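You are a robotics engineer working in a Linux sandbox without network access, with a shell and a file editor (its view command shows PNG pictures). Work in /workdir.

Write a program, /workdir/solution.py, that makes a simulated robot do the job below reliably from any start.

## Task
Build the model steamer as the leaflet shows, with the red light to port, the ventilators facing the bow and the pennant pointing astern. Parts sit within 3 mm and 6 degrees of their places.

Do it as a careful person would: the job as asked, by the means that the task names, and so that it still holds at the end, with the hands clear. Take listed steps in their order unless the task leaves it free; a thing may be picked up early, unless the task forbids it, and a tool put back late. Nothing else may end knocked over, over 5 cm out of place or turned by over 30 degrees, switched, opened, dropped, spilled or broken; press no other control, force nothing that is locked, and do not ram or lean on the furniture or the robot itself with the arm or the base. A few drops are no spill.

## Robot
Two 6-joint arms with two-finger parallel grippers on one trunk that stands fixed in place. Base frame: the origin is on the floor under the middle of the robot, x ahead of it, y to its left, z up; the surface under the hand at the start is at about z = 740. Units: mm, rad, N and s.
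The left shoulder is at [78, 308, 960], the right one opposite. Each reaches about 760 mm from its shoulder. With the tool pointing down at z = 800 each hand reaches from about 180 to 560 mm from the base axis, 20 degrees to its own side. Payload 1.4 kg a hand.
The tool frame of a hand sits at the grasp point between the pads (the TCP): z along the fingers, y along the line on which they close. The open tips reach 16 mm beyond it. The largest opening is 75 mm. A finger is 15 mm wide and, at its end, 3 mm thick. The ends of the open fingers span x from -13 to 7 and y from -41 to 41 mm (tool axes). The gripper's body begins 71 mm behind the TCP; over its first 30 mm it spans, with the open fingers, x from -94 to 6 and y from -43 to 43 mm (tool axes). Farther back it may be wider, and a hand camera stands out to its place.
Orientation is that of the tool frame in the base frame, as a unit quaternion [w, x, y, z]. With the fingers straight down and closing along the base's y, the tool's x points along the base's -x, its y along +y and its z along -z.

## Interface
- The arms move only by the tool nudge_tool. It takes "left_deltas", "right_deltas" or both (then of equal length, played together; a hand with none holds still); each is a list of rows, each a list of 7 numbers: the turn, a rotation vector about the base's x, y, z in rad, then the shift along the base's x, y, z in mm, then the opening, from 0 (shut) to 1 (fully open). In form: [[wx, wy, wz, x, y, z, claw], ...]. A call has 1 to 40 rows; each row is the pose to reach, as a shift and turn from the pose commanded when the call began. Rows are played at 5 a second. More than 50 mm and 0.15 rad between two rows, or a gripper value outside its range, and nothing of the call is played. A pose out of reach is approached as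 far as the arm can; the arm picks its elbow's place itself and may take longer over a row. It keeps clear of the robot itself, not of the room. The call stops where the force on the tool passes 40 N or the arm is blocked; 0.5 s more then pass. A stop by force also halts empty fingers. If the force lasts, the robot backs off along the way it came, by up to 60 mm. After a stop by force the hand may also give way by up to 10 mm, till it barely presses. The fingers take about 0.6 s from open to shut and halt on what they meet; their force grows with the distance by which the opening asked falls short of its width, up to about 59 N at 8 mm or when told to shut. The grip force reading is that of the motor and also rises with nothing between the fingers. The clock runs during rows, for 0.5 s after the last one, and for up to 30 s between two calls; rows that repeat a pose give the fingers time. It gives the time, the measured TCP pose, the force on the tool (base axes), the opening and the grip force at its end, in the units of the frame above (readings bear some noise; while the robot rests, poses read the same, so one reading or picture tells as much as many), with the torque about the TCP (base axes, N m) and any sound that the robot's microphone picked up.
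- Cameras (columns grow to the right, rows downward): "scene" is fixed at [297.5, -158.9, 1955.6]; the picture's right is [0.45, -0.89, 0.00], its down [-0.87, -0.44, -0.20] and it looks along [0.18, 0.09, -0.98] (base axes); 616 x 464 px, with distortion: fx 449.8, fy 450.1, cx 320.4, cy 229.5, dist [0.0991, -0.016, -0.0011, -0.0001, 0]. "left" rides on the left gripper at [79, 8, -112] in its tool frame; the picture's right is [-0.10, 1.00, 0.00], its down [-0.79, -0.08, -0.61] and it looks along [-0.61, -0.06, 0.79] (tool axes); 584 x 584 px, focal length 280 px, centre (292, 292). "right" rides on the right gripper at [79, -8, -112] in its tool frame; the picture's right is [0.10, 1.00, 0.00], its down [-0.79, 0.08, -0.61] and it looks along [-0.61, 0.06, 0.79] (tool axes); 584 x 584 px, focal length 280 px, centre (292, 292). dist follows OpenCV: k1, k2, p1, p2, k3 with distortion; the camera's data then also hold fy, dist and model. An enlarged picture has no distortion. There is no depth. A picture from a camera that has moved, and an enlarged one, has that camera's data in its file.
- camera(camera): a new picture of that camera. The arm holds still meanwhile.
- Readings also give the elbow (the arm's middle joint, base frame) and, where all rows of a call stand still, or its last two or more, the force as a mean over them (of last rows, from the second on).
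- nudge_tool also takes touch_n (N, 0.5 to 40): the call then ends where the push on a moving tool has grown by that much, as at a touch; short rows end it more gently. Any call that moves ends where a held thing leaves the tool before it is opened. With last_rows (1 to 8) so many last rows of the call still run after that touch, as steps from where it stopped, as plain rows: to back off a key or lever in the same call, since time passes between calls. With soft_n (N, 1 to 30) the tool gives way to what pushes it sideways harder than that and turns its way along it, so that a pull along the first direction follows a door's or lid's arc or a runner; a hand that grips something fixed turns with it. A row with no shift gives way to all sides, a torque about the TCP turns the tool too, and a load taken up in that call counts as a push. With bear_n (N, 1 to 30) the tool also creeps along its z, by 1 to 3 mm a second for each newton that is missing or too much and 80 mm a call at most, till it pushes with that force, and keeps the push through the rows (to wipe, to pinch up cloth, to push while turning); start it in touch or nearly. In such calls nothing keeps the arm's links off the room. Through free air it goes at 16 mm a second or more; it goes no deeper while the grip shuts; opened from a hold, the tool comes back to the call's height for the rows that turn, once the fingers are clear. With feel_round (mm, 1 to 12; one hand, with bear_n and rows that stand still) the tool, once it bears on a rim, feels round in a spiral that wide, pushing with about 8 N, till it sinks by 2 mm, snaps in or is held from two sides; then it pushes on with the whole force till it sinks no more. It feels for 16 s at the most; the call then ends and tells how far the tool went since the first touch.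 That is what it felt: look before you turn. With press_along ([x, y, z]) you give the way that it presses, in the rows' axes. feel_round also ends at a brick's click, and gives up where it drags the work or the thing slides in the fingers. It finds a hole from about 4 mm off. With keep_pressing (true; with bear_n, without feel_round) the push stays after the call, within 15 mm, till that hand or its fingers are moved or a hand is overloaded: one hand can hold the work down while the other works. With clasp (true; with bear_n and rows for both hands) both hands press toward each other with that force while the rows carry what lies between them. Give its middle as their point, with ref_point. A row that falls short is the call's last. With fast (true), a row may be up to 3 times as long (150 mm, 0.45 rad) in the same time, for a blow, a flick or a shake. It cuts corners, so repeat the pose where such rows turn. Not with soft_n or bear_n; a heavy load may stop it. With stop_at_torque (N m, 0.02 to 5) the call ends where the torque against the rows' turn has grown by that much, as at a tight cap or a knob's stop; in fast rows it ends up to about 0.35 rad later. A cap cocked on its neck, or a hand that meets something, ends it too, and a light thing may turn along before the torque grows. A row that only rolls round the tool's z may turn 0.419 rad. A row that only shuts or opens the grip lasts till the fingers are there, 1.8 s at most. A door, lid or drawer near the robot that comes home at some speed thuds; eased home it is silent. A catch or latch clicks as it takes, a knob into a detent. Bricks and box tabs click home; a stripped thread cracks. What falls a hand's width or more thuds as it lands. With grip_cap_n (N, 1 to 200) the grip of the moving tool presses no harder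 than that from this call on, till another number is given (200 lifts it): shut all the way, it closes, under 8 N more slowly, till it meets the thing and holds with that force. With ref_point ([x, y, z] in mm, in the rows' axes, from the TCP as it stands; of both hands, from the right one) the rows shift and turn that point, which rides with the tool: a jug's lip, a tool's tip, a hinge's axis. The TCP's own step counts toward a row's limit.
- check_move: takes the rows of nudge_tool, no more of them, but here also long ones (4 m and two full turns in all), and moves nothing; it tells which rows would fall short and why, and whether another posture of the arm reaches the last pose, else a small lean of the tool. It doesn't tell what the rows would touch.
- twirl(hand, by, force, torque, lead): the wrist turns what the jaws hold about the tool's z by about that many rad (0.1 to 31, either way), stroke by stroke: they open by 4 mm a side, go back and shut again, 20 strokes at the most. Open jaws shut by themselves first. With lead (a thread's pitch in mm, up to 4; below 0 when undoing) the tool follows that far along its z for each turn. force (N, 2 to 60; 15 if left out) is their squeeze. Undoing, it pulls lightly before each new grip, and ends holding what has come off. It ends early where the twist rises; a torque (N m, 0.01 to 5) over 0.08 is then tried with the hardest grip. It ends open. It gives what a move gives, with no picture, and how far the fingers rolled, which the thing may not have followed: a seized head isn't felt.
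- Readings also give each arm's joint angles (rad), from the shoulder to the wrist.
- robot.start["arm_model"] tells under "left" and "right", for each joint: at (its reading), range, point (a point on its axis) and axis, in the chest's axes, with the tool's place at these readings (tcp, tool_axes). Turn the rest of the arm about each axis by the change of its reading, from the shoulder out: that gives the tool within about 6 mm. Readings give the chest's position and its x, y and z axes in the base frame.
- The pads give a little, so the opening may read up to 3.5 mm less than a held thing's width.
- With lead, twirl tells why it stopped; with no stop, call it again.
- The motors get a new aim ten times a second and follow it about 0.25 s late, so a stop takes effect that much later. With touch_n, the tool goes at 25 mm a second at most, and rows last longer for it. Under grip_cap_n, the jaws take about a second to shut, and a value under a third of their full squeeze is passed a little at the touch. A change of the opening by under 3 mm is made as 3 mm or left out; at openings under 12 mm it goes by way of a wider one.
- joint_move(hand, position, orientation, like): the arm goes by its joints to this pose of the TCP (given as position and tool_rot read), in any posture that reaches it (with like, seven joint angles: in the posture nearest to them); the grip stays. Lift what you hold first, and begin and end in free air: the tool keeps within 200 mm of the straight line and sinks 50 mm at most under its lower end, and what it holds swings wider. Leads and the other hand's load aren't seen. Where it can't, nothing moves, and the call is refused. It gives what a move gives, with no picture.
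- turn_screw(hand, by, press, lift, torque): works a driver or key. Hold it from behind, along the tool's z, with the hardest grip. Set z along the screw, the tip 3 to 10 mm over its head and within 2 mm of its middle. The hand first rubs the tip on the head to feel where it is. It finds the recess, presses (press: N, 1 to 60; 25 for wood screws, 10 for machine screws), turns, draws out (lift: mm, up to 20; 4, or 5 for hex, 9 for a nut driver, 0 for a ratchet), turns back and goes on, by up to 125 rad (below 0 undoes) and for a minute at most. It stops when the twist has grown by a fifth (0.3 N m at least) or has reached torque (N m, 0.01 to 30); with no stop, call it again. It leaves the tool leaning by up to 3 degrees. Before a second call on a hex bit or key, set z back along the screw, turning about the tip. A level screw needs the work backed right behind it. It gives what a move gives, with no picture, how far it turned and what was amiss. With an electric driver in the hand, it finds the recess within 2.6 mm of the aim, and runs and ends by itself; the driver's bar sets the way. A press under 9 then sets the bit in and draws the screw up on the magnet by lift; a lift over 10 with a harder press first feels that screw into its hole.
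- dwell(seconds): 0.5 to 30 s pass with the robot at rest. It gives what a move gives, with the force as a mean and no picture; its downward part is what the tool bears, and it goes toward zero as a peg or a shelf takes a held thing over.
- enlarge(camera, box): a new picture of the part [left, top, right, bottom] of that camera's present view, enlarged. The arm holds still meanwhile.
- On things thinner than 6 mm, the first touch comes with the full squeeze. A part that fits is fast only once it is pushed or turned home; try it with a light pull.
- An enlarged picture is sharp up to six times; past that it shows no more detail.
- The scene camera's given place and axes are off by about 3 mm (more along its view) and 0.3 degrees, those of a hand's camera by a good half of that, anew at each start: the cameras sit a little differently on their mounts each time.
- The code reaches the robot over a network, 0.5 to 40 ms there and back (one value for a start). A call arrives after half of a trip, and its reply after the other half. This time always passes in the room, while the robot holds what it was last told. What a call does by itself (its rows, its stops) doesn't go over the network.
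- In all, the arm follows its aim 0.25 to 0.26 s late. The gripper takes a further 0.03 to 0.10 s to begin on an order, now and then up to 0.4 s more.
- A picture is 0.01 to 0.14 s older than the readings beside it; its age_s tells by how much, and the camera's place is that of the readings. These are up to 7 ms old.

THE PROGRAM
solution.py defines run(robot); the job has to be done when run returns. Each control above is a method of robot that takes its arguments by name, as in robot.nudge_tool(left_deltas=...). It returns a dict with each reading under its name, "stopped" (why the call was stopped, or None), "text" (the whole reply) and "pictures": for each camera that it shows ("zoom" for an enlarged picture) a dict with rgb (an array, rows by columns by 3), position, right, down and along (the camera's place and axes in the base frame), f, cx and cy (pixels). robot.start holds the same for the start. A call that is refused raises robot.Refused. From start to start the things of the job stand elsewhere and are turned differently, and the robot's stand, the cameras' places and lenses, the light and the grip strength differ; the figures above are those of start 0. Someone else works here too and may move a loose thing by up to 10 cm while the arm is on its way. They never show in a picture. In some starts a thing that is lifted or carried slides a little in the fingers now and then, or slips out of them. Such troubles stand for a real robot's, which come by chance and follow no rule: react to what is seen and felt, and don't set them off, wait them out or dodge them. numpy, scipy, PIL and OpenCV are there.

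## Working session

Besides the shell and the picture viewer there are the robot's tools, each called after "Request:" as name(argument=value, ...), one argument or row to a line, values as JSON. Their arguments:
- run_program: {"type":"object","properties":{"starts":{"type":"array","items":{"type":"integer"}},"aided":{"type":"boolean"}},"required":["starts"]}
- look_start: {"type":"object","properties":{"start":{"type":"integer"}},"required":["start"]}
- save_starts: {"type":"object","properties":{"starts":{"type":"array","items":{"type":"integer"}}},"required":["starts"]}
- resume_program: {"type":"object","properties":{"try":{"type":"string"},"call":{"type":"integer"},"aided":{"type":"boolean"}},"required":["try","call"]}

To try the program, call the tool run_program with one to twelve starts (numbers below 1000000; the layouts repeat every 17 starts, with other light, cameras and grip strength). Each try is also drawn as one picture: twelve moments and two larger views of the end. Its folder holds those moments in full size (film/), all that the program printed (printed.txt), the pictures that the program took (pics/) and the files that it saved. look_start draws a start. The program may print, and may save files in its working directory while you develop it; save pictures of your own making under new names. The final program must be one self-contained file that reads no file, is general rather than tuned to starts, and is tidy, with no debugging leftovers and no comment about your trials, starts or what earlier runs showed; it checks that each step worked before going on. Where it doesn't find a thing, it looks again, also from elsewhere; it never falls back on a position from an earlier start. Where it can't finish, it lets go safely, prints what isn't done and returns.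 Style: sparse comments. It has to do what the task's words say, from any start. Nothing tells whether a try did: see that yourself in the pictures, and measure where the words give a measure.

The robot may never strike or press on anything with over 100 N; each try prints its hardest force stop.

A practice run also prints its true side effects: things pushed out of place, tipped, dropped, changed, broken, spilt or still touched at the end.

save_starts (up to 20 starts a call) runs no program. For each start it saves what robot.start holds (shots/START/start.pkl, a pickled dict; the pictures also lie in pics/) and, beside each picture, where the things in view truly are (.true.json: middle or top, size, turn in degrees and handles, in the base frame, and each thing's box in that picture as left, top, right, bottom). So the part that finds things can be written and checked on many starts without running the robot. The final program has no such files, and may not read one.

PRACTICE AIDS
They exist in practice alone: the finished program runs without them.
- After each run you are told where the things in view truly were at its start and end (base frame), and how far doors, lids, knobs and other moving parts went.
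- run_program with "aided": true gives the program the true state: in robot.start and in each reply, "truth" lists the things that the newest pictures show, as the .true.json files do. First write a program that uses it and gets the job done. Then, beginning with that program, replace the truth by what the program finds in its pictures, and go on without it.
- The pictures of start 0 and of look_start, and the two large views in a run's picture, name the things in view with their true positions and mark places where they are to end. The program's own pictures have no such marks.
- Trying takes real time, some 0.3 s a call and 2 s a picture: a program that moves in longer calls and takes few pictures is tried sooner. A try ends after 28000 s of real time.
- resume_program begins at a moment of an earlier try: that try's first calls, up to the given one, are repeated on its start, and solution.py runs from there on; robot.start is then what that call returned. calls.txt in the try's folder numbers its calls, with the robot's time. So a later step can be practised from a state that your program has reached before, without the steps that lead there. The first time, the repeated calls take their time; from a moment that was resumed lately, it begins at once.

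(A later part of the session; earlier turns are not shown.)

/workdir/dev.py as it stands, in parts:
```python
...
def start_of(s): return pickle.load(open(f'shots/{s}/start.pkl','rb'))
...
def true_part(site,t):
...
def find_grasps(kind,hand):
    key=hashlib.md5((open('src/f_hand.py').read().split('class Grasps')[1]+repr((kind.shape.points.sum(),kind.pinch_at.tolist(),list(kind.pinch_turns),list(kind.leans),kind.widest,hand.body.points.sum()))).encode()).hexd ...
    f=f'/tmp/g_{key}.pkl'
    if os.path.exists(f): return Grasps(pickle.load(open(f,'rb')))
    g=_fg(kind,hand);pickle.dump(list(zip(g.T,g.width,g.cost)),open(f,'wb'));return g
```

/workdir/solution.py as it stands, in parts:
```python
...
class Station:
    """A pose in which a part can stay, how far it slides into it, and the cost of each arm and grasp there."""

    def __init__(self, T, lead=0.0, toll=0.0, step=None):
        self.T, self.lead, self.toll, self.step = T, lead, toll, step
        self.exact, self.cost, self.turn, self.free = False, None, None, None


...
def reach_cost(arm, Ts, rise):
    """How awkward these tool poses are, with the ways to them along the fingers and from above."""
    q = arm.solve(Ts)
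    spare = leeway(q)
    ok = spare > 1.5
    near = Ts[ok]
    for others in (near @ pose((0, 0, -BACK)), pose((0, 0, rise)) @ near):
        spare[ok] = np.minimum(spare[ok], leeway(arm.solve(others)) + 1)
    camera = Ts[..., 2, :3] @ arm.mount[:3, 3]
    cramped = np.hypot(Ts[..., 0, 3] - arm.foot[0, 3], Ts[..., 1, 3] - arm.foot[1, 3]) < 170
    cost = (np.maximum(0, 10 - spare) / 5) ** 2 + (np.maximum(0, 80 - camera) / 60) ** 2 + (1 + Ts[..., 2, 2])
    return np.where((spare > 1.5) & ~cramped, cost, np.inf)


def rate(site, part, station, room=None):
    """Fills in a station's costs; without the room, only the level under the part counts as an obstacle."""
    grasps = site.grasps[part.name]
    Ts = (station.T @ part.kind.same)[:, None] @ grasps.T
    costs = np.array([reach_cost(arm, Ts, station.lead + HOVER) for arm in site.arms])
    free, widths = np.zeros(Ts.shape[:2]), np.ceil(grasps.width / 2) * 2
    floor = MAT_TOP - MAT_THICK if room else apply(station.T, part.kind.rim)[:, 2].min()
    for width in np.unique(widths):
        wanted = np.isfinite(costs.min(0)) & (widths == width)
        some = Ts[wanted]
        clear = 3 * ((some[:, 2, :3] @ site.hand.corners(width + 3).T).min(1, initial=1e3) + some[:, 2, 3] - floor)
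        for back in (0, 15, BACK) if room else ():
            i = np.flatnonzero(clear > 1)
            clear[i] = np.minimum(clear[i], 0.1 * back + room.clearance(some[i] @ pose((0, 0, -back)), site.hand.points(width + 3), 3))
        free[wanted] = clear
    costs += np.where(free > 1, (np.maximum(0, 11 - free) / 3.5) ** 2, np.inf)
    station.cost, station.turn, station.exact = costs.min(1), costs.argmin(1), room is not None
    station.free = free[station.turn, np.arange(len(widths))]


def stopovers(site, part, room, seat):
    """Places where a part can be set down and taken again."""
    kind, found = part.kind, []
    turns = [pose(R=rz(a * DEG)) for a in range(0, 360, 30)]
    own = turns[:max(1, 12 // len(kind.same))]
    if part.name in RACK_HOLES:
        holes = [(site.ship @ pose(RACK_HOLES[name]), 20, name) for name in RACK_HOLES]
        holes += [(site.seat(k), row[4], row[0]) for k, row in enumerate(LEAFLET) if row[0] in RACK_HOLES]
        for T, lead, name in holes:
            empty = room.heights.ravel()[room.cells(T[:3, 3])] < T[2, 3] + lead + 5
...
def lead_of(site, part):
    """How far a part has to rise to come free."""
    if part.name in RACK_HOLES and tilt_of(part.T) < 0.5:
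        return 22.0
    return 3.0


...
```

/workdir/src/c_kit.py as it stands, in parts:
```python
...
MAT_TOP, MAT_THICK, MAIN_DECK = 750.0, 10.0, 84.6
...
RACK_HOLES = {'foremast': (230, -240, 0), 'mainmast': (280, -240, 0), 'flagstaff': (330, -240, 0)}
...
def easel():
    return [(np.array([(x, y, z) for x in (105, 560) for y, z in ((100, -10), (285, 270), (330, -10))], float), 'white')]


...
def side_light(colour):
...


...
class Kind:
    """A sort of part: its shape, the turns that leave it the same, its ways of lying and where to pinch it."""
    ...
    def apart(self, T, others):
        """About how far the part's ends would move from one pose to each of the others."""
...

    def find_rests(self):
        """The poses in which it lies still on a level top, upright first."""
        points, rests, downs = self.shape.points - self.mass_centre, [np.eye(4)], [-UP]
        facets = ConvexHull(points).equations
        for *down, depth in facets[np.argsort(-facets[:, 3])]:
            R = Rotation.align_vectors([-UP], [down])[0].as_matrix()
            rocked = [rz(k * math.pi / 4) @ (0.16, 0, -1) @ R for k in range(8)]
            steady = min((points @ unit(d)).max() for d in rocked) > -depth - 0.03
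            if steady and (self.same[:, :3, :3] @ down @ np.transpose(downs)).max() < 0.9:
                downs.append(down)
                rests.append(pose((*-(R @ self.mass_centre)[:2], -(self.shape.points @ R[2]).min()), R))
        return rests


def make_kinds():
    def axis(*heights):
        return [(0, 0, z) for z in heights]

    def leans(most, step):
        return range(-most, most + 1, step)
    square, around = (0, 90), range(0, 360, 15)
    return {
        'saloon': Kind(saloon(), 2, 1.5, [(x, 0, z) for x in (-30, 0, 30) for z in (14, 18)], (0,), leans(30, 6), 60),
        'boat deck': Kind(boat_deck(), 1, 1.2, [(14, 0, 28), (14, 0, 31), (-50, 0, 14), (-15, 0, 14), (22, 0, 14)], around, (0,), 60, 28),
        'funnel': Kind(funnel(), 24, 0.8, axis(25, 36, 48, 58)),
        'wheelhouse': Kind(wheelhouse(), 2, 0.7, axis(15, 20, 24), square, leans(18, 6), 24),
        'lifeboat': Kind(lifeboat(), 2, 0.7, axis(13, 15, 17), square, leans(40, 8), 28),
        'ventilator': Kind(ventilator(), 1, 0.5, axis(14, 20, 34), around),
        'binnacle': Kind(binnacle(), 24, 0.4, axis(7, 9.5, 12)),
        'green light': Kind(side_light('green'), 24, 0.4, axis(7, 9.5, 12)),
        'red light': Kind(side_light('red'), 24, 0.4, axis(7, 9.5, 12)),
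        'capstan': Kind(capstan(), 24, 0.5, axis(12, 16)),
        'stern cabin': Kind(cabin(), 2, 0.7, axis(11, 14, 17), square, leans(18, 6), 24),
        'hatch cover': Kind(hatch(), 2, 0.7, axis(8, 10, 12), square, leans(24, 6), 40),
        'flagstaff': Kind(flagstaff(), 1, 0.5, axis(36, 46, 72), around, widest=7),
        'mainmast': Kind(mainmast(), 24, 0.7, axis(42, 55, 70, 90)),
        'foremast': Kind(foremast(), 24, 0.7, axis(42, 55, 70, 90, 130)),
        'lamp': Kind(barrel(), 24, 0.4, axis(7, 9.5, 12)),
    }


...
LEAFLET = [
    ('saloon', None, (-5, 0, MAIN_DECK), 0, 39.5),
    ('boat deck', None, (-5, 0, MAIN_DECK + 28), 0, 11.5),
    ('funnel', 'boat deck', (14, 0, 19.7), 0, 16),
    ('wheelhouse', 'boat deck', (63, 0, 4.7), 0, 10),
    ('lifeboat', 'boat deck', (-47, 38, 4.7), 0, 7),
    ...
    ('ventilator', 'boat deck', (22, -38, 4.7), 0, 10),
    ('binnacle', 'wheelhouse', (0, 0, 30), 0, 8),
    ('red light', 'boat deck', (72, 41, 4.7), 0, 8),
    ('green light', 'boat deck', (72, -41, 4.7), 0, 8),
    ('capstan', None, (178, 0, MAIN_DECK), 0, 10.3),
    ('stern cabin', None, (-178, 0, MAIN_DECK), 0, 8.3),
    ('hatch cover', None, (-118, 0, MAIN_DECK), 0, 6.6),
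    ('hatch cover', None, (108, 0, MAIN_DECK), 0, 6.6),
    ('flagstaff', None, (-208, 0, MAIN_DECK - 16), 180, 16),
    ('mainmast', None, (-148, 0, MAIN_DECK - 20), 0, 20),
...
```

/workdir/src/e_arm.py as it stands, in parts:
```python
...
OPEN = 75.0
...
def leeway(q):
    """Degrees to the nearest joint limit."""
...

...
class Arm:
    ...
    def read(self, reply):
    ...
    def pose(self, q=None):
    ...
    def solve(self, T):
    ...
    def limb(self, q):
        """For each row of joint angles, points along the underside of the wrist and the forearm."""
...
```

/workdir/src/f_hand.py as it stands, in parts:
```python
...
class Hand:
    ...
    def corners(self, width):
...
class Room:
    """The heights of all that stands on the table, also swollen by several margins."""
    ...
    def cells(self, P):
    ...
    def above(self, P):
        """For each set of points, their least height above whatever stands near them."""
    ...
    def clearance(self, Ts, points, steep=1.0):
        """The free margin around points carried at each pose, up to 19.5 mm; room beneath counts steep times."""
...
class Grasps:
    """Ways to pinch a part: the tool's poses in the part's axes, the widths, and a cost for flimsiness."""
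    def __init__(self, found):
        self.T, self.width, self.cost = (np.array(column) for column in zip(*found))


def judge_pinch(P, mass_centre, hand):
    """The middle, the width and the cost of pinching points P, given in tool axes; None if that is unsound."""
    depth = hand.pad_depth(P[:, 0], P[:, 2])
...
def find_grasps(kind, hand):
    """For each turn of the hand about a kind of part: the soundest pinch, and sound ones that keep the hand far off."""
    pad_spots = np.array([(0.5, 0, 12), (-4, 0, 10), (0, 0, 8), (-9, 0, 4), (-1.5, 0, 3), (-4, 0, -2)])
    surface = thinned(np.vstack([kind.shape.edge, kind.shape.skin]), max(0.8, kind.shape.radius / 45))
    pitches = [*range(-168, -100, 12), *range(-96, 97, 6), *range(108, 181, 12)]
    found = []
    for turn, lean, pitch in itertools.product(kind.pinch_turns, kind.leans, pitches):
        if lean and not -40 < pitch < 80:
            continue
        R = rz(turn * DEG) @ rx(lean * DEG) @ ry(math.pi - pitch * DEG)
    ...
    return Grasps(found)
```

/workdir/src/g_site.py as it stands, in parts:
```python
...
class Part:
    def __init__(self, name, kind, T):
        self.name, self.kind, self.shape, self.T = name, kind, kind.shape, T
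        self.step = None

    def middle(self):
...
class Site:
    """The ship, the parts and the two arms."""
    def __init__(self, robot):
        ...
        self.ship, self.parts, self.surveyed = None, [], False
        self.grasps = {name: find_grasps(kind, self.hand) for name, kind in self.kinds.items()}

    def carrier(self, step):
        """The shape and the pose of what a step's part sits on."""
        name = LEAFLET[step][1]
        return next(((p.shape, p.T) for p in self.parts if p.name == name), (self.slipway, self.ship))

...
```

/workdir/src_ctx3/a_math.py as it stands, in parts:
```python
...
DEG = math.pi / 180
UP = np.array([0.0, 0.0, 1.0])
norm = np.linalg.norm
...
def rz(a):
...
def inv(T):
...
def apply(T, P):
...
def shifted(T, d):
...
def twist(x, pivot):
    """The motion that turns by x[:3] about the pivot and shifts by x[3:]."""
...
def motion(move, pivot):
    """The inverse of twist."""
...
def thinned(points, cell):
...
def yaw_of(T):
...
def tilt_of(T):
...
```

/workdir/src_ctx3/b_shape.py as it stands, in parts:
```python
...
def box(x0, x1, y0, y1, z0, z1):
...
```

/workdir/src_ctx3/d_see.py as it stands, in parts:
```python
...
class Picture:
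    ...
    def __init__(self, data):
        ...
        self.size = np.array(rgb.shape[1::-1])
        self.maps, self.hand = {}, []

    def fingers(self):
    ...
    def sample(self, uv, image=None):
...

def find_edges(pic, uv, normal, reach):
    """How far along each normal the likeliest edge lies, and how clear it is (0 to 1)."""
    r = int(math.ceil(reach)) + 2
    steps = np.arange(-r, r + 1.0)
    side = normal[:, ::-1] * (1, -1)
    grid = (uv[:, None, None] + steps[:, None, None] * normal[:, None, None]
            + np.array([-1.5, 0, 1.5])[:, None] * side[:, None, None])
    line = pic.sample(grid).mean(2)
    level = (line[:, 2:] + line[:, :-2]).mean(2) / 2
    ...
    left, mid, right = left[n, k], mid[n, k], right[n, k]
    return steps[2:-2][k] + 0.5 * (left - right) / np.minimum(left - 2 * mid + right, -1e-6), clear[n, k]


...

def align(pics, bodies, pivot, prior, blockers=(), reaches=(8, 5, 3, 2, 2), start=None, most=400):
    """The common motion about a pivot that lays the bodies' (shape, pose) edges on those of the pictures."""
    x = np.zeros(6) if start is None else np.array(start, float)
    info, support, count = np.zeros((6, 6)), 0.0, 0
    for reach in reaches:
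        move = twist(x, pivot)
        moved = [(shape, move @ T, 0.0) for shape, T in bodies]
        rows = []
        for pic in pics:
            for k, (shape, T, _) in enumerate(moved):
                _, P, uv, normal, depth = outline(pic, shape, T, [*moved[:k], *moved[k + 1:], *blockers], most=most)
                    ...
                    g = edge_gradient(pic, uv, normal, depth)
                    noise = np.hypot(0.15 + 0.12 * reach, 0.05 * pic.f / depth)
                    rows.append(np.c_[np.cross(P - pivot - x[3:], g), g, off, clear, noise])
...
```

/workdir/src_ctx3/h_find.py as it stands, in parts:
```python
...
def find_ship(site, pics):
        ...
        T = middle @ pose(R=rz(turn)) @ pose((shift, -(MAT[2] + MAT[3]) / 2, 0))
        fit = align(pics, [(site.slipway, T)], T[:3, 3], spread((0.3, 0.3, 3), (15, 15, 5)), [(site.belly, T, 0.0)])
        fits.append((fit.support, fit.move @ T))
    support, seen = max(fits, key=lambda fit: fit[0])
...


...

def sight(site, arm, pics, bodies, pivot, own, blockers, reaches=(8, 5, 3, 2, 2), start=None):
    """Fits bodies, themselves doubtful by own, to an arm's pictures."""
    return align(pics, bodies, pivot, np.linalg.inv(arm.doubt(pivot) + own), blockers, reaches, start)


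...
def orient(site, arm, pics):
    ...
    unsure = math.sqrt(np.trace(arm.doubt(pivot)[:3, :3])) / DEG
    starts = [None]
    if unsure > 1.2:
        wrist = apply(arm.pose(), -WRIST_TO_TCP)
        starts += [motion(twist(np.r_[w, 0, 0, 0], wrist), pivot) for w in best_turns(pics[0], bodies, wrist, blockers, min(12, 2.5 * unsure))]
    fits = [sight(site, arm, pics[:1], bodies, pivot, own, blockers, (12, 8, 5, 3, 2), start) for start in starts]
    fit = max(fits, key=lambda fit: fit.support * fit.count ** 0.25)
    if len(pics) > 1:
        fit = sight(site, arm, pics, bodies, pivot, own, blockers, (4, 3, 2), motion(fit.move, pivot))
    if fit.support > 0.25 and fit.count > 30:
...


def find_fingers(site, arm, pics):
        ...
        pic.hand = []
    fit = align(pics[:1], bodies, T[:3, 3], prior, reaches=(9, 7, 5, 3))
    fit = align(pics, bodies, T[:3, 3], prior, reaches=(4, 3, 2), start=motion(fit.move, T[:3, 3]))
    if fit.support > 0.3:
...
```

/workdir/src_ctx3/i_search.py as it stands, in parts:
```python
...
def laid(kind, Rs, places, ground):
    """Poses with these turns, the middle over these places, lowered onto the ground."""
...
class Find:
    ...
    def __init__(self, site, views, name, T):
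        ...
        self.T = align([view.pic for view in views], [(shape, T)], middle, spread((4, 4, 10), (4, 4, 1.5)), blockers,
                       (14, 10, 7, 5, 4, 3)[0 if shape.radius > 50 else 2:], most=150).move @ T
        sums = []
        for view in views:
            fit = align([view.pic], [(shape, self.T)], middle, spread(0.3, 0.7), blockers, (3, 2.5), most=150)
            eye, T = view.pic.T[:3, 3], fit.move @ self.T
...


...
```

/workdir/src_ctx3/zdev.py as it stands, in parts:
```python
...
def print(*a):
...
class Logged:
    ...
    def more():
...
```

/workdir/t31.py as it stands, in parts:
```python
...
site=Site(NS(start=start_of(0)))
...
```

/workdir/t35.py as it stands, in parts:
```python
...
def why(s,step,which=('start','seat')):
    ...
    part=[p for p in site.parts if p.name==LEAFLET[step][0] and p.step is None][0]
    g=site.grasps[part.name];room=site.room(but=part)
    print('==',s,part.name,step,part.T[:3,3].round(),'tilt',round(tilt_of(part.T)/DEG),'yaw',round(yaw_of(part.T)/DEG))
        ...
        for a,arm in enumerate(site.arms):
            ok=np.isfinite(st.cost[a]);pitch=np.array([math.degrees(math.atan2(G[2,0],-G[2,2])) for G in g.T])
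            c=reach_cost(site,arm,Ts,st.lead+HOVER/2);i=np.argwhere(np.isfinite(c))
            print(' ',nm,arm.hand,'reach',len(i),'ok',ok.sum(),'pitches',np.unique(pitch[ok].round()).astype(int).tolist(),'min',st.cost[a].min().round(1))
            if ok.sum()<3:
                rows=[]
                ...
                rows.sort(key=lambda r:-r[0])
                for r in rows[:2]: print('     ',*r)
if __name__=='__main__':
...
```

```bash
cd /workdir && cp -r src src_ctx4 && python3 - <<'E'
import re
def sub(f,a,b,n=1):
    s=open(f).read(); assert a in s,(f,a); open(f,'w').write(s.replace(a,b) if n==0 else s.replace(a,b,n))
f='src/d_see.py'
sub(f,"""        self.maps, self.hand = {}, []
""","""        self.maps, self.blurs, self.hand = {}, {1: self.rgb}, []

    def blurred(self, stride):
        if stride not in self.blurs:
            self.blurs[stride] = cv2.GaussianBlur(self.rgb, (0, 0), 0.7 * stride)
        return self.blurs[stride]
""")
sub(f,"def find_edges(pic, uv, normal, reach):","def find_edges(pic, uv, normal, reach, stride):")
sub(f,"""    side = normal[:, ::-1] * (1, -1)
    grid""","""    normal, side = normal * stride, normal[:, ::-1] * (stride, -stride)
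    grid""")
sub(f,"line = pic.sample(grid).mean(2)","line = pic.sample(grid, pic.blurred(stride)).mean(2)")
sub(f,"""    return steps[2:-2][k] + 0.5 * (left - right) / np.minimum(left - 2 * mid + right, -1e-6), clear[n, k]""",
"""    between = np.clip(0.5 * (left - right) / np.minimum(left - 2 * mid + right, -1e-6), -1, 1)
    return (steps[2:-2][k] + between) * stride, clear[n, k]""")
sub(f,"reaches=(8, 5, 3, 2, 2), start=None, most=400):","reach=3.0, start=None, most=400, finest=0.0):")
sub(f,"""edges on those of the pictures.\"\"\"
""","""edges on those of the pictures.

    Edges are sought within reach (mm) at first, then ever closer.
    \"\"\"
""")
sub(f,"""    for reach in reaches:
        move = twist(x, pivot)""","""    scales = [pic.f / norm(pivot - pic.T[:3, 3]) for pic in pics]
    finest = max(finest, 2 / max(scales), 0.3)
    reach = max(reach, finest)
    for reach in [*np.geomspace(reach, finest, 1 + math.ceil(math.log(reach / finest, 1.6))), finest]:
        move = twist(x, pivot)""")
sub(f,"""        for pic in pics:
            for k, (shape""","""        for pic, scale in zip(pics, scales):
            stride = 2 ** max(0, math.ceil(math.log2(reach * scale / 9)))
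            pixels = max(2.0, reach * scale / stride)
            for k, (shape""")
sub(f,"find_edges(pic, uv, normal, reach)\n","find_edges(pic, uv, normal, pixels, stride)\n")
sub(f,"np.hypot(0.15 + 0.12 * reach, 0.05 * pic.f / depth)","np.hypot((0.15 + 0.12 * pixels) * stride, 0.06 * pic.f / depth)")
f='src/h_find.py'
sub(f,"[(site.belly, T, 0.0)])\n","[(site.belly, T, 0.0)], 20)\n")
sub(f,"reaches=(8, 5, 3, 2, 2), start=None):","reach=3.0, start=None):")
sub(f,"blockers, reaches, start)","blockers, reach, start)")
sub(f,"(12, 8, 5, 3, 2), start)","12 * pixel, start)")
sub(f,"(4, 3, 2), motion(fit.move, pivot))","3 * pixel, motion(fit.move, pivot))")
sub(f,"    starts = [None]\n","    starts, pixel = [None], norm(pivot - pics[0].T[:3, 3]) / pics[0].f\n")
sub(f,"reaches=(9, 7, 5, 3))","reach=4.5)")
sub(f,"reaches=(4, 3, 2), start","reach=1.2, start")
f='src/i_search.py'
sub(f,"(14, 10, 7, 5, 4, 3)[0 if shape.radius > 50 else 2:], most=150)","np.clip(shape.radius / 5, 3.5, 9), most=150, finest=3 / views[0].scale)")
sub(f,"blockers, (3, 2.5), most=150)","blockers, 0, most=150, finest=max(0.5, 2.5 / view.scale))")
f='src/c_kit.py'
sub(f,"((100, -10), (285, 270), (330, -10))","((140, -10), (295, 295), (340, -10))")
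E
export OMP_NUM_THREADS=1 OPENBLAS_NUM_THREADS=1; (python3 t31.py 0 1 2 3 4 5 6 7 8 > o1.txt 2>&1 &  python3 t31.py 9 10 11 12 13 14 15 16 > o2.txt 2>&1; wait); cat o1.txt o2.txt | cut -c1-130 | grep -v '^saloon'
```

```text
START 0 missing ['mainmast', 'lamp'] 4+34s
  ventilator   col 0.29 sup 0.67 sc   2749  [-0.37  0.15  0.09] yaw -1 tilt 1/0
  red light    col 0.28 sup 0.81 sc   1014  [ 0.36 -0.54 -0.52] yaw 0 tilt 2/0
START 1 missing [] 4+31s
  ventilator   col 0.60 sup 0.47 sc   2382  [-1.85  0.05 -0.35] yaw -116 tilt 4/0 <<<<
  red light    col 0.28 sup 0.80 sc   1228  [ 0.1  -0.37  0.04] yaw 0 tilt 1/0
START 2 missing [] 3+35s
START 3 missing [] 4+29s
  ventilator   col 0.27 sup 0.73 sc   3197  [-0.66 -0.28 -0.31] yaw 2 tilt 0/0
  red light    col 0.29 sup 0.85 sc   1363  [ 0.   -0.24  0.2 ] yaw 0 tilt 1/0
  green light  col 0.11 sup 0.82 sc    799  [-0.36 -0.09  0.52] yaw 0 tilt 0/0
START 4 missing ['ventilator', 'lamp'] 4+37s
  funnel       col 0.27 sup 0.85 sc   5172  [-0.06  0.25 -0.18] yaw 0 tilt 0/0
  red light    col 0.30 sup 0.86 sc   1818  [ 0.19 -0.09 -0.27] yaw 0 tilt 1/0
START 5 missing [] 3+32s
  flagstaff    col 0.53 sup 0.89 sc   2390  [-0.13 -0.32 -0.98] yaw 180 tilt 1/1 <<<<
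  red light    col 0.27 sup 0.85 sc   1299  [ 0.06 -0.32  0.01] yaw 0 tilt 1/0
START 6 missing ['mainmast'] 3+31s
  red light    col 0.27 sup 0.72 sc   1094  [ 0.18 -0.28 -0.23] yaw 0 tilt 2/0
  lamp         col 0.28 sup 0.87 sc   2671  [562.51 364.56 748.2 ] tilt 0
START 7 missing ['red light', 'foremast'] 3+33s
  ventilator   col 0.27 sup 0.55 sc   2339  [0.07 0.02 0.51] yaw 2 tilt 1/0
  lamp         col 0.23 sup 0.76 sc   1304  [683.53 241.73 747.97] tilt 1
START 8 missing ['red light', 'lamp'] 3+35s
START 9 missing [] 4+36s
  ventilator   col 0.53 sup 0.61 sc   3567  [ 0.94 -0.52 -0.3 ] yaw -11 tilt 2/0 <<<<
START 10 missing [] 4+33s
START 11 missing [] 4+32s
  red light    col 0.29 sup 0.76 sc    903  [-0.1  -0.34  0.13] yaw 0 tilt 2/0
  ventilator   col 0.30 sup 0.56 sc    872  [ 0.15 -0.71 -1.14] yaw 5 tilt 1/0
START 12 missing [] 3+30s
  saloon       col 0.82 sup 0.47 sc  52294  [ -1.54 -19.17   5.74] yaw 0 tilt 3/0 <<<<
  ventilator   col 0.25 sup 0.67 sc   2537  [ 0.34 -0.2  -0.11] yaw 0 tilt 1/0
  red light    col 0.26 sup 0.74 sc   1321  [ 0.14  0.18 -0.91] yaw 0 tilt 2/0
START 13 missing ['foremast'] 4+32s
  ventilator   col 0.26 sup 0.70 sc   2994  [ 0.5  -0.23  0.  ] yaw -0 tilt 1/0
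  red light    col 0.27 sup 0.82 sc   1075  [ 0.02 -0.36 -0.07] yaw 0 tilt 1/0
START 14 missing [] 3+30s
  ventilator   col 0.27 sup 0.68 sc   2896  [ 0.01 -0.19  0.33] yaw 1 tilt 0/0
  funnel       col 0.22 sup 0.49 sc   2245  [19.65 -0.67  1.34] yaw 0 tilt 175/0 <<<<
  binnacle     col 0.48 sup 0.49 sc   1509  [ 0.41  0.35 -1.68] yaw 0 tilt 3/0
  red light    col 0.29 sup 0.83 sc   1200  [ 0.06 -0.25  0.04] yaw 0 tilt 1/0
  green light  col 0.21 sup 0.85 sc    985  [-0.32 -0.15  0.49] yaw 0 tilt 1/0
START 15 missing ['lamp'] 3+32s
  red light    col 0.28 sup 0.81 sc   1971  [-0.34 -0.4   0.79] yaw 0 tilt 1/0
START 16 missing ['mainmast'] 3+31s
  ventilator   col 0.18 sup 0.67 sc   1481  [ 0.58 -0.3   0.02] yaw 6 tilt 0/0
  ventilator   col 0.26 sup 0.67 sc   1378  [-0.09 -0.02  0.33] yaw -1 tilt 3/0
  binnacle     col 0.30 sup 0.63 sc   1108  [-0.76  0.1   0.14] yaw 0 tilt 4/0
```

```bash
cd /workdir && cat > src/j_plan.py <<'E'


# ---------------------------------------------------------------- choosing the hand, the grasp and where to change grasp

BACK = 45.0
HOVER = 22.0


class Station:
    """A pose in which a part can stay, how far it slides into it, and the cost of each arm and grasp there."""

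    def __init__(self, T, lead=0.0, toll=0.0, step=None):
        self.T, self.lead, self.toll, self.step = T, lead, toll, step
        self.drop = 0.0 if step is None else np.clip(lead - 5, 0, 8)
        self.after = self
        self.exact, self.cost, self.turn, self.free = False, None, None, None


class Stop:
    """The part's pose at one end of a move, and how wide the hand opens there."""

    def __init__(self, part, station, grasps, arm, g):
        self.station, self.turn, self.free = station, part.kind.same[station.turn[arm, g]], station.free[arm, g]
        self.T = station.T @ self.turn
        self.opening = min(OPEN, grasps.width[g] + np.clip(self.free + 1.5, 5, 18))


class Move:
    def __init__(self, site, part, grasps, arm, g, start, goal, cost):
        self.part, self.arm, self.grasp, self.width, self.cost = part, site.arms[arm], grasps.T[g], grasps.width[g], cost
        self.start, self.goal = (Stop(part, station, grasps, arm, g) for station in (start, goal))


def reach_cost(site, arm, Ts, rise):
    """How awkward these tool poses are, with the ways to them along the fingers and from above."""
    spare = leeway(arm.solve(Ts))
    ok = spare > 1.5
    near = Ts[ok]
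    back = near @ pose((0, 0, -BACK))
    least = np.min([spare[ok], *[leeway(arm.solve(T)) + 1 for T in (back, pose((0, 0, rise)) @ near)]], 0)
    camera = near[:, 2, :3] @ arm.mount[:3, 3]
    from_trunk = site.hand.from_trunk(back)
    cost = np.full(spare.shape, np.inf)
    cost[ok] = np.where((least > 1.5) & (from_trunk > 0), 1 + near[:, 2, 2], np.inf)
    cost[ok] += sum((np.maximum(0, wanted - have) / unit) ** 2
                    for wanted, have, unit in ((12, least, 6), (80, camera, 60), (30, from_trunk, 25)))
    return cost


def rate(site, part, station, grasps, room=None):
    """Fills in a station's costs; without the room, only the level under the part counts as an obstacle."""
    Ts = (station.T @ part.kind.same)[:, None] @ grasps.T
    floor = MAT_TOP - MAT_THICK if room else apply(station.T, part.kind.rim)[:, 2].min()
    widths, free = np.ceil(grasps.width / 2) * 2, np.zeros(Ts.shape[:2])
    for width in np.unique(widths):
        some = Ts[:, widths == width]
        free[:, widths == width] = 3 * ((some[..., 2, :3] @ site.hand.corners(width + 2).T).min(-1) + some[..., 2, 3] + station.drop - floor)
    costs = np.full((2, *free.shape), np.inf)
    for arm, cost in zip(site.arms, costs):
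        cost[free > 1] = reach_cost(site, arm, Ts[free > 1], station.lead + HOVER / 2)
    for width in np.unique(widths) if room else ():
        for back in (0, 15, BACK):
            wanted = np.isfinite(costs.min(0)) & (widths == width) & (free > 1)
            some = pose((0, 0, station.drop)) @ Ts[wanted] @ pose((0, 0, -back))
            free[wanted] = np.minimum(free[wanted], 0.1 * back + room.clearance(some, site.hand.points(width + 2), 3))
    costs += np.where(free > 1, (np.maximum(0, 12 - free) / 3.5) ** 2, np.inf)
    for arm, cost in zip(site.arms, costs) if room else ():
        cost[np.isfinite(cost)] += np.where(room.above(arm.limb(arm.solve(Ts[np.isfinite(cost)]))) > 0, 0, np.inf)
    station.cost, station.turn, station.exact = costs.min(1), costs.argmin(1), room is not None
    station.free = free[station.turn, np.arange(len(widths))]


def free_spots(site, kind, room, T, most):
    """Stations where the part can lie as in the pose T: the roomiest, well apart."""
    X, Y = np.mgrid[-480:481:15.0, -270:10:15.0].reshape(2, -1)
    Ts = np.tile(T, (len(X), 1, 1))
    Ts[:, :2, 3] += apply(site.ship, np.c_[X, Y, 0 * X])[:, :2] - apply(T, kind.mass_centre)[:2]
    points = thinned(apply(T, kind.rim) * (1, 1, 0), kind.shape.radius / 6) - T[:3, 3]
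    middle = apply(T, kind.mass_centre) * (1, 1, 0) - T[:3, 3]
    core = middle + (points - middle) * min(1.3, 0.3 + 14 / kind.shape.radius)
    under = room.heights.ravel()[room.cells(Ts[:, None, :3, 3] + np.vstack([core, middle + 8 * box(-1, 1, -1, 1, 0, 0)]))]
    flat = (under.max(1) - under.min(1) < 0.5) & (under.max(1) < MAT_TOP + 0.5)
    Ts[:, 2, 3] += under.max(1)
    Ts = Ts[flat]
    spare = room.clearance(pose((0, 0, 1)) @ Ts, apply(inv(T), points + T[:3, 3]), 100)
    spare += (spare > 19) * np.minimum(norm(Ts[:, None, :2, 3] - [p.middle()[:2] for p in site.parts if p.kind is not kind], axis=2).min(1), 90) / 5
    found = []
    for i in np.argsort(-spare):
        if spare[i] > 7 and len(found) < most and all(norm(Ts[i, :2, 3] - other.T[:2, 3]) > 75 for other in found):
            found.append(Station(Ts[i], 0, ((38 - spare[i]) / 20) ** 2))
    return found


def stopovers(site, part, room, thorough):
    """Places where a part can be set down and taken again."""
    kind, found = part.kind, []
    turns = [pose(R=rz(a * DEG)) for a in range(0, 360, 30)]
    own = turns[:max(1, 12 // len(kind.same))]
    if part.name in RACK_HOLES:
        holes = [(site.ship @ pose(RACK_HOLES[name]), 20, name) for name in RACK_HOLES]
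        holes += [(site.seat(k), row[4], row[0]) for k, row in enumerate(LEAFLET) if row[0] in RACK_HOLES]
        for T, lead, name in holes:
            empty = room.heights.ravel()[room.cells(T[:3, 3])] < T[2, 3] + lead + 5
            if empty and (name != 'flagstaff' or part.name == name):
                found += [Station(T @ turn, lead, 0 if name == part.name else 1) for turn in own]
    upright = tilt_of(part.T) < 40 * DEG
    for k, rest in enumerate(kind.rests):
        tipping = kind.tipping(rest)
        if tipping < 8 * DEG and not kind.round or tipping < 8 * DEG and abs(rest[2, 2]) > 0.5 or k and upright and not thorough:
            continue
        for T in [turn @ rest for turn in (own if abs(rest[2, 2]) > 0.99 else turns)]:
            for station in free_spots(site, kind, room, T, 16 if abs(rest[2, 2]) > 0.99 else 8):
                station.toll += 3 * bool(k)
                found += [station, *(tipped(site, kind, station, tipping) if thorough and tipping > 15 * DEG else [])]
    return found


def tipped(site, kind, station, tipping):
    """Stations at which the part is let go on its edge, so that it rocks down onto its face."""
    found = []
    radials = [math.atan2(*(station.T[:3, 3] - arm.foot[:3, 3])[1::-1]) for arm in site.arms]
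    ways = [a + b for a in radials for b in (0, math.pi)]
    if not kind.round:
        side = min(station.T[:3, :2].T, key=lambda axis: abs(axis[2]))
        ways = [math.atan2(side[1], side[0]) + k * math.pi / 2 for k in range(4)]
    for way in ways:
        move = twist(np.r_[rz(way)[:, 1] * min(0.6 * tipping, 22 * DEG), 0, 0, 0], station.T[:3, 3])
        rise = apply(station.T, kind.shape.points)[:, 2].min() - apply(move @ station.T, kind.shape.points)[:, 2].min()
        found.append(Station(shifted(move @ station.T, UP * rise), 0, station.toll + 3))
        found[-1].after = station
    return found


def lead_of(site, part):
    """How far a part has to rise to come free."""
    holders = [(site.seat(k), row[4]) for k, row in enumerate(LEAFLET) if row[0] == part.name and site.carrier(k)]
    if part.name in RACK_HOLES:
        holders += [(site.ship @ pose(hole), 20) for hole in RACK_HOLES.values()]
        holders += [(site.seat(k), row[4]) for k, row in enumerate(LEAFLET) if row[0] in RACK_HOLES]
    rises = [T[2, 3] + lead - part.T[2, 3] for T, lead in holders if norm((T - part.T)[:2, 3]) < 6 and part.T[2, 2] > 0.9]
    return max([0, *rises]) + 3


def cheapest(site, part, start, seat, stations, grasps, room, toll):
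    """The first leg of the cheapest way from start to seat: where it ends, the arm and grasp, and the whole cost."""
    stations = [seat, *stations]
    after = [stations.index(station.after) for station in stations]
    tolls = np.array([toll + station.toll for station in stations])
    for _ in range(80):
        costs = np.array([station.cost for station in stations])
        value = np.r_[0, np.full(len(stations) - 1, np.inf)]
        for _ in range(4):
            onward = costs + value[:, None, None] + grasps.cost
            value[1:] = ((costs + onward.min(0)).min((1, 2))[after] + tolls)[1:]
        chain, here = [], start
        while here is not seat and len(chain) < 5:
            total = here.cost + onward
            k, *index = np.unravel_index(total.argmin(), total.shape)
            chain.append((stations[k], index, total.min()))
            here = stations[k].after
        rough = {end for station, _, _ in chain for end in (station, station.after) if not end.exact}
        if np.isinf(chain[0][2]):
            break
        if not rough:
            return chain[0]
        for station in rough:
            rate(site, part, station, grasps, room)
    return None


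def some_grasps(grasps, stations):
    """The best grasps for each of these stations and a sample of the others."""
    rng = np.random.default_rng(0)
    keep = [rng.permutation(len(grasps.cost))[:150]]
    for cost in (station.cost + grasps.cost for station in stations):
        for row in cost:
            good = np.argsort(row)[:np.isfinite(row).sum()]
            keep += [good[:15], rng.permutation(good[:400])[:45], rng.permutation(good)[:30]]
    return np.unique(np.concatenate(keep))


def plan(site, part, step):
    """The first move on the cheapest way of a part to its seat. A part in hand keeps its grasp for this move."""
    room, grasps = site.room(but=part), site.grasps(part)
    start, seat = Station(part.T, lead_of(site, part)), Station(site.seat(step), LEAFLET[step][4], step=step)
    holder = next((arm for arm in site.arms if arm.held is part), None)
    if holder:
        grasps = Grasps([(inv(holder.grip), holder.width + 1.5, 0.0), *zip(grasps.T, grasps.width, grasps.cost)])
    rate(site, part, seat, grasps, room)
    if holder:
        start.cost, start.turn, start.free = np.full_like(seat.cost, np.inf), 0 * seat.turn, seat.free
        start.cost[site.arms.index(holder), 0] = 0
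    else:
        rate(site, part, start, grasps, room)
    toll = 5 + 4 * part.stopovers
    best, least = cheapest(site, part, start, seat, [], grasps, room, toll), sum((s.cost + grasps.cost).min() for s in (start, seat))
    if np.isinf(least) and not holder:
        return None
    if best is None or best[2] > least + toll + 1:
        keep = some_grasps(grasps, [start, seat])
        grasps = grasps.only(keep)
        for station in (start, seat):
            station.cost, station.turn, station.free = (a[:, keep] for a in (station.cost, station.turn, station.free))
        for thorough in (False, True):
            stations = stopovers(site, part, room, thorough)
            for station in stations:
                rate(site, part, station, grasps)
            best = cheapest(site, part, start, seat, stations, grasps, room, toll)
            if best:
                break
    return best and Move(site, part, grasps, *best[1], start, best[0], best[2])


def plan_aside(site, part, away_from):
    """A move of a part that is in the way to a free spot."""
    room, grasps = site.room(but=part), site.grasps(part)
    start = Station(part.T, lead_of(site, part))
    rate(site, part, start, grasps, room)
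    keep = some_grasps(grasps, [start])
    grasps = grasps.only(keep)
    rate(site, part, start, grasps, room)
    stations = [s for s in stopovers(site, part, room, False) if norm(s.T[:3, 3] - away_from) > 110 + part.shape.radius]
    for station in stations:
        rate(site, part, station, grasps)
    for _ in range(40 if stations else 0):
        totals = np.array([start.cost + station.cost + grasps.cost + station.toll for station in stations])
        k, *index = np.unravel_index(totals.argmin(), totals.shape)
        if stations[k].exact and np.isfinite(totals.min()):
            return Move(site, part, grasps, *index, start, stations[k], totals.min())
        rate(site, part, stations[k], grasps, room)
    return None
E
python3 - <<'E'
def sub(f,a,b,n=1):
    s=open(f).read(); assert a in s,(f,a); open(f,'w').write(s.replace(a,b) if n==0 else s.replace(a,b,n))
f='src/f_hand.py'
sub(f,"""for column in zip(*found))
""","""for column in zip(*found))

    def only(self, chosen):
        return Grasps(zip(self.T[chosen], self.width[chosen], self.cost[chosen]))
""")
sub(f,"(-1.5, 0, 3), (-4, 0, -2)])","(-1.5, 0, 3), (-4, 0, -2), (2.8, 0, 12), (3, 0, 6)])")
f='src/c_kit.py'
sub(f,"""    def find_rests(self):""","""    def tipping(self, rest):
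        \"\"\"How far the part can be tilted from a way of lying and still rock back.\"\"\"
        points = (self.shape.points - self.mass_centre) @ rest[:3, :3].T
        foot = points[points[:, 2] < points[:, 2].min() + 0.4]
        return min(math.atan2((foot @ rz(k * math.pi / 8)[0]).max(), -foot[0, 2]) for k in range(16))

    def find_rests(self):""")
sub(f,"(-50, 0, 14), (-15, 0, 14), (22, 0, 14)], around, (0,), 60, 28)","(-50, 0, 14), (-15, 0, 14), (22, 0, 14)], around, leans(15, 15), 60, 28)")
sub(f,"axis(14, 20, 34), around)","axis(14, 20, 34), around, leans(16, 16))")
sub(f,"Kind(side_light('green'), 24, 0.4, axis(7, 9.5, 12))","Kind(side_light('green'), 24, 0.4, axis(7, 9.5, 12), (0,), leans(16, 8))")
sub(f,"Kind(side_light('red'), 24, 0.4, axis(7, 9.5, 12))","Kind(side_light('red'), 24, 0.4, axis(7, 9.5, 12), (0,), leans(16, 8))")
f='src/g_site.py'
sub(f,"""        self.step = None
""","""        self.step, self.stopovers, self.failed = None, 0, []
""")
sub(f,"""        self.grasps = {name: find_grasps(kind, self.hand) for name, kind in self.kinds.items()}
""","""        self.pinches = {}

    def grasps(self, part):
        \"\"\"The ways to pinch a part; those like ones that have failed cost more.\"\"\"
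        if part.name not in self.pinches:
            self.pinches[part.name] = find_grasps(part.kind, self.hand)
        grasps = self.pinches[part.name].only(slice(None))
        for T in part.failed:
            unlike = norm(grasps.T[:, None, :3, :3] - part.kind.same[:, :3, :3] @ T[:3, :3], axis=(2, 3)).min(1)
            grasps.cost += 4 * np.exp(-(unlike / 0.3) ** 2)
        return grasps
""")
sub(f,"""        return next(((p.shape, p.T) for p in self.parts if p.name == name), (self.slipway, self.ship))""",
"""        if name is None:
            return self.slipway, self.ship
        return next(((p.shape, p.T) for p in self.parts if p.name == name and p.step is not None), None)""")
E
cat > t34.py <<'E'
from dev import *
site=Site(NS(start=start_of(0)))
TR=pickle.load(open('truth.pkl','rb'))
def setup(s):
    V=pickle.load(open(f'views/{s}.pkl','rb'));site.ship=V['true'];site.surveyed=True
    site.parts=[p for p in (true_part(site,t) for t in TR[s]) if p]
    for p in site.parts:
        if p.tilt>60:
            R=rz(yaw_of(p.T))@[r for r in p.kind.rests if abs(r[2,2])<.5][0][:3,:3]
            p.T=laid(p.kind,R[None],p.centre[:2],site.room(but=p) if 0 else Room([(site.slipway,site.ship)]))[0]
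    have=[p.name for p in site.parts]
    for n,h in RACK_HOLES.items():
        if n not in have: site.parts.append(Part(n,site.kinds[n],site.ship@pose(h)))
        for p in site.parts:
            if p.name==n: p.T=site.ship@pose(h)
    if 'lamp' not in have: site.parts.append(Part('lamp',site.kinds['lamp'],site.ship@pose((-390,80,-10))))
def describe(m):
    G=m.grasp;a=m.arm
    T0=m.start.T@G;T1=m.goal.T@G
    return f"{a.hand[0]} w{m.width:.0f} t{180-tilt_of(T0)/DEG:.0f}>{180-tilt_of(T1)/DEG:.0f} ln{math.asin(T1[2,1])/DEG:.0f} lee{leeway(a.solve(T0)):.0f}/{leeway(a.solve(T1)):.0f} fr{m.start.free:.0f}/{m.goal.free:.0f} c{m.cost:.0f}"+('' if m.goal.station.step is not None else f' ->{apply(inv(site.ship),m.goal.T[:3,3]).round()}t{tilt_of(m.goal.T)/DEG:.0f}')
def route(name,step):
    out=[];worst=0
    for n in range(5):
        ms=[m for m in (plan(site,p,step) for p in site.parts if p.name==name and p.step is None) if m]
        if not ms: out.append('NO PLAN');worst=99;break
        m=min(ms,key=lambda m:m.cost);out.append(describe(m));m.part.T=m.goal.station.after.T;worst=max(worst,m.cost);m.part.stopovers+=1
        if m.goal.station.step is not None: m.part.step=step;break
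    if not ms:
        p=[p for p in site.parts if p.name==name and p.step is None]
        if p: p[0].T=site.seat(step);p[0].step=step
    return worst,out
if __name__=='__main__':
  for s in map(int,sys.argv[2:]):
    setup(s);print('START',s);t0=time.time();n=0
    for step,row in enumerate(LEAFLET):
        t=time.time();worst,out=route(row[0],step);n+=len(out)
        if worst>float(sys.argv[1]): print(f' {row[0]:12s} {time.time()-t:3.0f}s',' | '.join(out),flush=True)
    print('  moves',n,'%.0fs'%(time.time()-t0))
E
export OMP_NUM_THREADS=1 OPENBLAS_NUM_THREADS=1; (timeout 560 python3 t34.py 0 8 > o1.txt 2>&1 &  timeout 560 python3 t34.py 0 4  > o2.txt 2>&1; wait); cat o1.txt o2.txt
```

```text
START 8
 saloon         3s l w60 t35>35 ln-18 lee39/12 fr6/20 c8
 boat deck     14s r w10 t54>54 ln0 lee36/20 fr20/20 c5
 funnel         1s l w26 t48>48 ln0 lee58/18 fr20/20 c4
 wheelhouse     2s l w30 t6>6 ln0 lee35/34 fr20/20 c9 ->[-120. -195.    0.]t0 | r w33 t43>43 ln12 lee22/26 fr20/12 c3
 lifeboat       3s l w20 t43>43 ln32 lee43/19 fr19/7 c10
 lifeboat       0s l w20 t29>29 ln16 lee54/16 fr12/8 c3
 ventilator    12s r w15 t12>12 ln0 lee16/21 fr20/20 c18 ->[  60. -135.    0.]t0 | r w19 t61>61 ln16 lee36/13 fr12/4 c12
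 ventilator     0s r w15 t42>42 ln0 lee30/14 fr20/12 c3
 binnacle       0s NO PLAN
 red light      2s NO PLAN
 green light    0s r w13 t36>36 ln0 lee26/22 fr19/5 c6
 capstan        0s r w22 t54>54 ln0 lee12/19 fr14/18 c5
 stern cabin    2s l w28 t30>30 ln0 lee40/22 fr20/17 c1
 hatch cover    2s l w35 t36>36 ln-6 lee32/34 fr10/4 c7
 hatch cover    0s r w35 t36>36 ln6 lee21/23 fr14/4 c7
 flagstaff      4s r w6 t18>18 ln0 lee38/12 fr20/12 c24 ->[ 330. -240.    0.]t0 | l w6 t60>60 ln0 lee27/35 fr2/12 c15
 mainmast       0s l w10 t60>60 ln0 lee39/39 fr12/20 c6
 foremast       0s r w7 t42>42 ln0 lee26/27 fr20/20 c2
 lamp           0s l w18 t42>42 ln0 lee9/37 fr12/20 c15 ->[ 165. -225.    0.]t0 | r w18 t42>42 ln0 lee19/29 fr16/4 c7
  moves 23 46s
START 4
 saloon         3s l w58 t31>31 ln-6 lee38/11 fr20/20 c1
 boat deck     15s r w26 t0>0 ln0 lee38/34 fr20/20 c8 ->[ 319. -135.    0.]t0 | r w10 t42>42 ln0 lee21/32 fr12/20 c3
 funnel         0s l w26 t54>54 ln0 lee14/24 fr20/20 c5
 wheelhouse     2s l w31 t48>48 ln6 lee35/13 fr20/12 c4
 lifeboat       3s l w20 t34>34 ln-16 lee14/14 fr14/8 c3
 lifeboat       0s l w20 t20>20 ln8 lee33/16 fr20/8 c2
 ventilator    11s r w19 t50>50 ln16 lee41/12 fr20/4 c10
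 ventilator     0s r w15 t36>36 ln0 lee47/25 fr20/12 c2
 binnacle       0s l w15 t42>42 ln0 lee30/14 fr12/4 c8
 red light      1s r w14 t37>37 ln8 lee41/12 fr12/3 c12
 green light    0s r w13 t24>24 ln0 lee55/19 fr9/4 c6
 capstan        0s l w22 t54>54 ln0 lee33/14 fr20/12 c5
 stern cabin    2s l w28 t18>18 ln0 lee41/18 fr20/19 c0
 hatch cover    3s l w47 t8>8 ln-6 lee24/14 fr10/4 c6
 hatch cover    0s r w35 t31>31 ln6 lee48/36 fr11/4 c6
 flagstaff      4s r w6 t24>24 ln0 lee34/14 fr20/12 c23 ->[ 330. -240.    0.]t0 | l w6 t60>60 ln0 lee37/34 fr2/12 c16
 mainmast       0s r w10 t60>60 ln0 lee6/19 fr20/20 c7
 foremast       0s r w7 t48>48 ln0 lee30/10 fr20/20 c1
 lamp           1s l w18 t9>6 ln-6 lee14/25 fr8/11 c22 ->[  68. -239.    9.]t90 | r w18 t13>78 ln0 lee25/41 fr9/4 c12
  moves 22 46s
```

```bash
cd /workdir && python3 - <<'E'
def sub(f,a,b,n=1):
    s=open(f).read(); assert a in s,(f,a); open(f,'w').write(s.replace(a,b) if n==0 else s.replace(a,b,n))
f='src/c_kit.py'
sub(f,"""    ('binnacle', 'wheelhouse', (0, 0, 30), 0, 8),
""","")
sub(f,"""    ('capstan', None,""","""    ('binnacle', 'wheelhouse', (0, 0, 30), 0, 8),
    ('capstan', None,""")
sub(f,"""    ('stern cabin', None, (-178, 0, MAIN_DECK), 0, 8.3),
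""","")
sub(f,"""    ('flagstaff', None,""","""    ('stern cabin', None, (-178, 0, MAIN_DECK), 0, 8.3),
    ('flagstaff', None,""")
sub('t35.py',"site.grasps[part.name]","site.grasps(part)")
sub('t35.py',"math.atan2(G[2,0],-G[2,2])","math.atan2(-G[2,0],-G[2,2])")
sub('t35.py',"if ok.sum()<3:","if ok.sum()<3 or len(sys.argv)>2:")
sub('t35.py',"rows[:2]","rows[:3]")
E
python3 t35.py "((8,8,'seat'),(4,8,'seat'),(4,13,'seat'),(4,15,'start'))" 1; ls runs/012_start3/film/*; cat runs/012_start3/printed.txt | head -5
```

```text
== 8 red light 8 [ 355. -193.  746.] tilt 90 yaw 29
  seat left reach 351 ok 0 pitches [] min inf
      -36.6 back 0 tilt 66 w 13 c 3.8 1.3 hit [ 8. 13. -6.] [ 54.  23. 135.]
      -42.9 back 0 tilt 73 w 15 c 4.6 4.2 hit [  9.   8. -30.] [ 61.  -1. 141.]
      -44.1 back 0 tilt 66 w 13 c 3.7 0.5 hit [ 8. 13. -6.] [ 54.  23. 133.]
  seat right reach 540 ok 1 pitches [66] min 13.2
      1.5 back 0 tilt 67 w 15 c 4.2 4.1 hit [ 7. 13. -0.] [ 72.  24. 137.]
      0.2 back 0 tilt 66 w 14 c 3.7 2.3 hit [-8. 14. -6.] [ 75.  23. 147.]
      -0.0 back 0 tilt 73 w 15 c 4.7 4.2 hit [  86.  -24. -106.] [192. -18.  85.]
== 4 red light 8 [ 402. -150.  750.] tilt 0 yaw 20
  seat left reach 562 ok 0 pitches [] min inf
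      -23.4 back 0 tilt 61 w 15 c 5.8 4.6 hit [ 8.  8. -7.] [ 61.  22. 140.]
      -25.3 back 0 tilt 54 w 13 c 2.3 1.4 hit [ 8. 13. -6.] [ 54.  24. 139.]
      -26.3 back 0 tilt 60 w 14 c 2.8 2.6 hit [ 8.  8. -7.] [ 60.  22. 139.]
  seat right reach 789 ok 24 pitches [36, 42, 54, 60, 66, 72, 78] min 7.3
      3.0 back 0 tilt 37 w 14 c 1.7 2.8 hit [ 8. -8. -7.] [ 77.  26. 144.]
      3.0 back 0 tilt 39 w 16 c 0.7 4.7 hit [ 8.  9. -7.] [ 62.  26. 144.]
      3.0 back 0 tilt 39 w 15 c 0.7 4.8 hit [ 8.  8. -7.] [ 63.  26. 147.]
== 4 hatch cover 13 [361.  20. 750.] tilt 0 yaw 128
  seat left reach 341 ok 4 pitches [54, 60, 66] min 10.2
      3.0 back 0 tilt 61 w 36 c 2.8 3.8 hit [  6. -19.  16.] [126.   2.  89.]
      3.0 back 0 tilt 67 w 36 c 3.5 5.4 hit [  6. -19.  16.] [125.   2.  88.]
      1.5 back 0 tilt 54 w 35 c 3.7 2.1 hit [  9.  28. -22.] [ 82. -31. 116.]
  seat right reach 707 ok 108 pitches [-42, -36, -30, -24, -18, -12, -6, 0, 6, 18, 24, 30, 36, 42, 48, 54, 60, 66, 72, 78] min 4.4
      8.5 back 0 tilt 78 w 46 c 6.0 0.5 hit [ 6. 24. 16.] [105. -24.  94.]
      7.6 back 0 tilt 72 w 46 c 4.7 0.7 hit [ 6. 24. 16.] [105. -24.  94.]
      6.8 back 0 tilt 66 w 46 c 3.7 0.9 hit [ 6. 24. 16.] [106. -24.  93.]
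== 4 flagstaff 15 [ 340. -310.  750.] tilt 0 yaw -90
  start left reach 119 ok 2 pitches [60] min 12.1
      1.5 back 0 tilt 60 w 6 c 3.1 0.2 hit [-48.  43. -57.] [ 274. -235.  112.]
      1.5 back 0 tilt 60 w 6 c 3.1 0.7 hit [-48.  43. -57.] [ 274. -235.  117.]
      1.5 back 0 tilt 66 w 6 c 4.2 0.2 hit [-59.  40. -57.] [ 274. -239.  123.]
  start right reach 338 ok 84 pitches [-66, -60, -54, -48, -42, -36, -30, -24, -18, -12, -6, 0, 6, 12, 18, 24, 30, 36, 42, 48] min 0.0
      19.5 back 0 tilt 66 w 6 c 3.5 0.8 hit [-92.   4. -41.] [ 405. -236.   14.]
      19.5 back 0 tilt 60 w 6 c 1.5 1.0 hit [-92.   4. -41.] [ 422. -236.   18.]
      19.5 back 0 tilt 60 w 6 c 1.0 0.8 hit [-92.   4. -41.] [ 410. -236.   23.]
runs/012_start3/film/00_0s.png
runs/012_start3/film/01_25s.png
runs/012_start3/film/02_59s.png
runs/012_start3/film/03_76s.png
runs/012_start3/film/04_92s.png
runs/012_start3/film/05_112s.png
runs/012_start3/film/06_144s.png
runs/012_start3/film/07_173s.png
runs/012_start3/film/08_205s.png
runs/012_start3/film/09_250s.png
runs/012_start3/film/10_314s.png
runs/012_start3/film/11_364s.png
solution.py:935: RuntimeWarning: invalid value encountered in cast
  i = np.clip((P[..., 0] - self.CORNER[0]) / self.CELL + 0.5, 0, self.SIZE[0] - 1).astype(np.int32)
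solution.py:936: RuntimeWarning: invalid value encountered in cast
  j = np.clip((P[..., 1] - self.CORNER[1]) / self.CELL + 0.5, 0, self.SIZE[1] - 1).astype(np.int32)
~~~~^^^^^^^^
```

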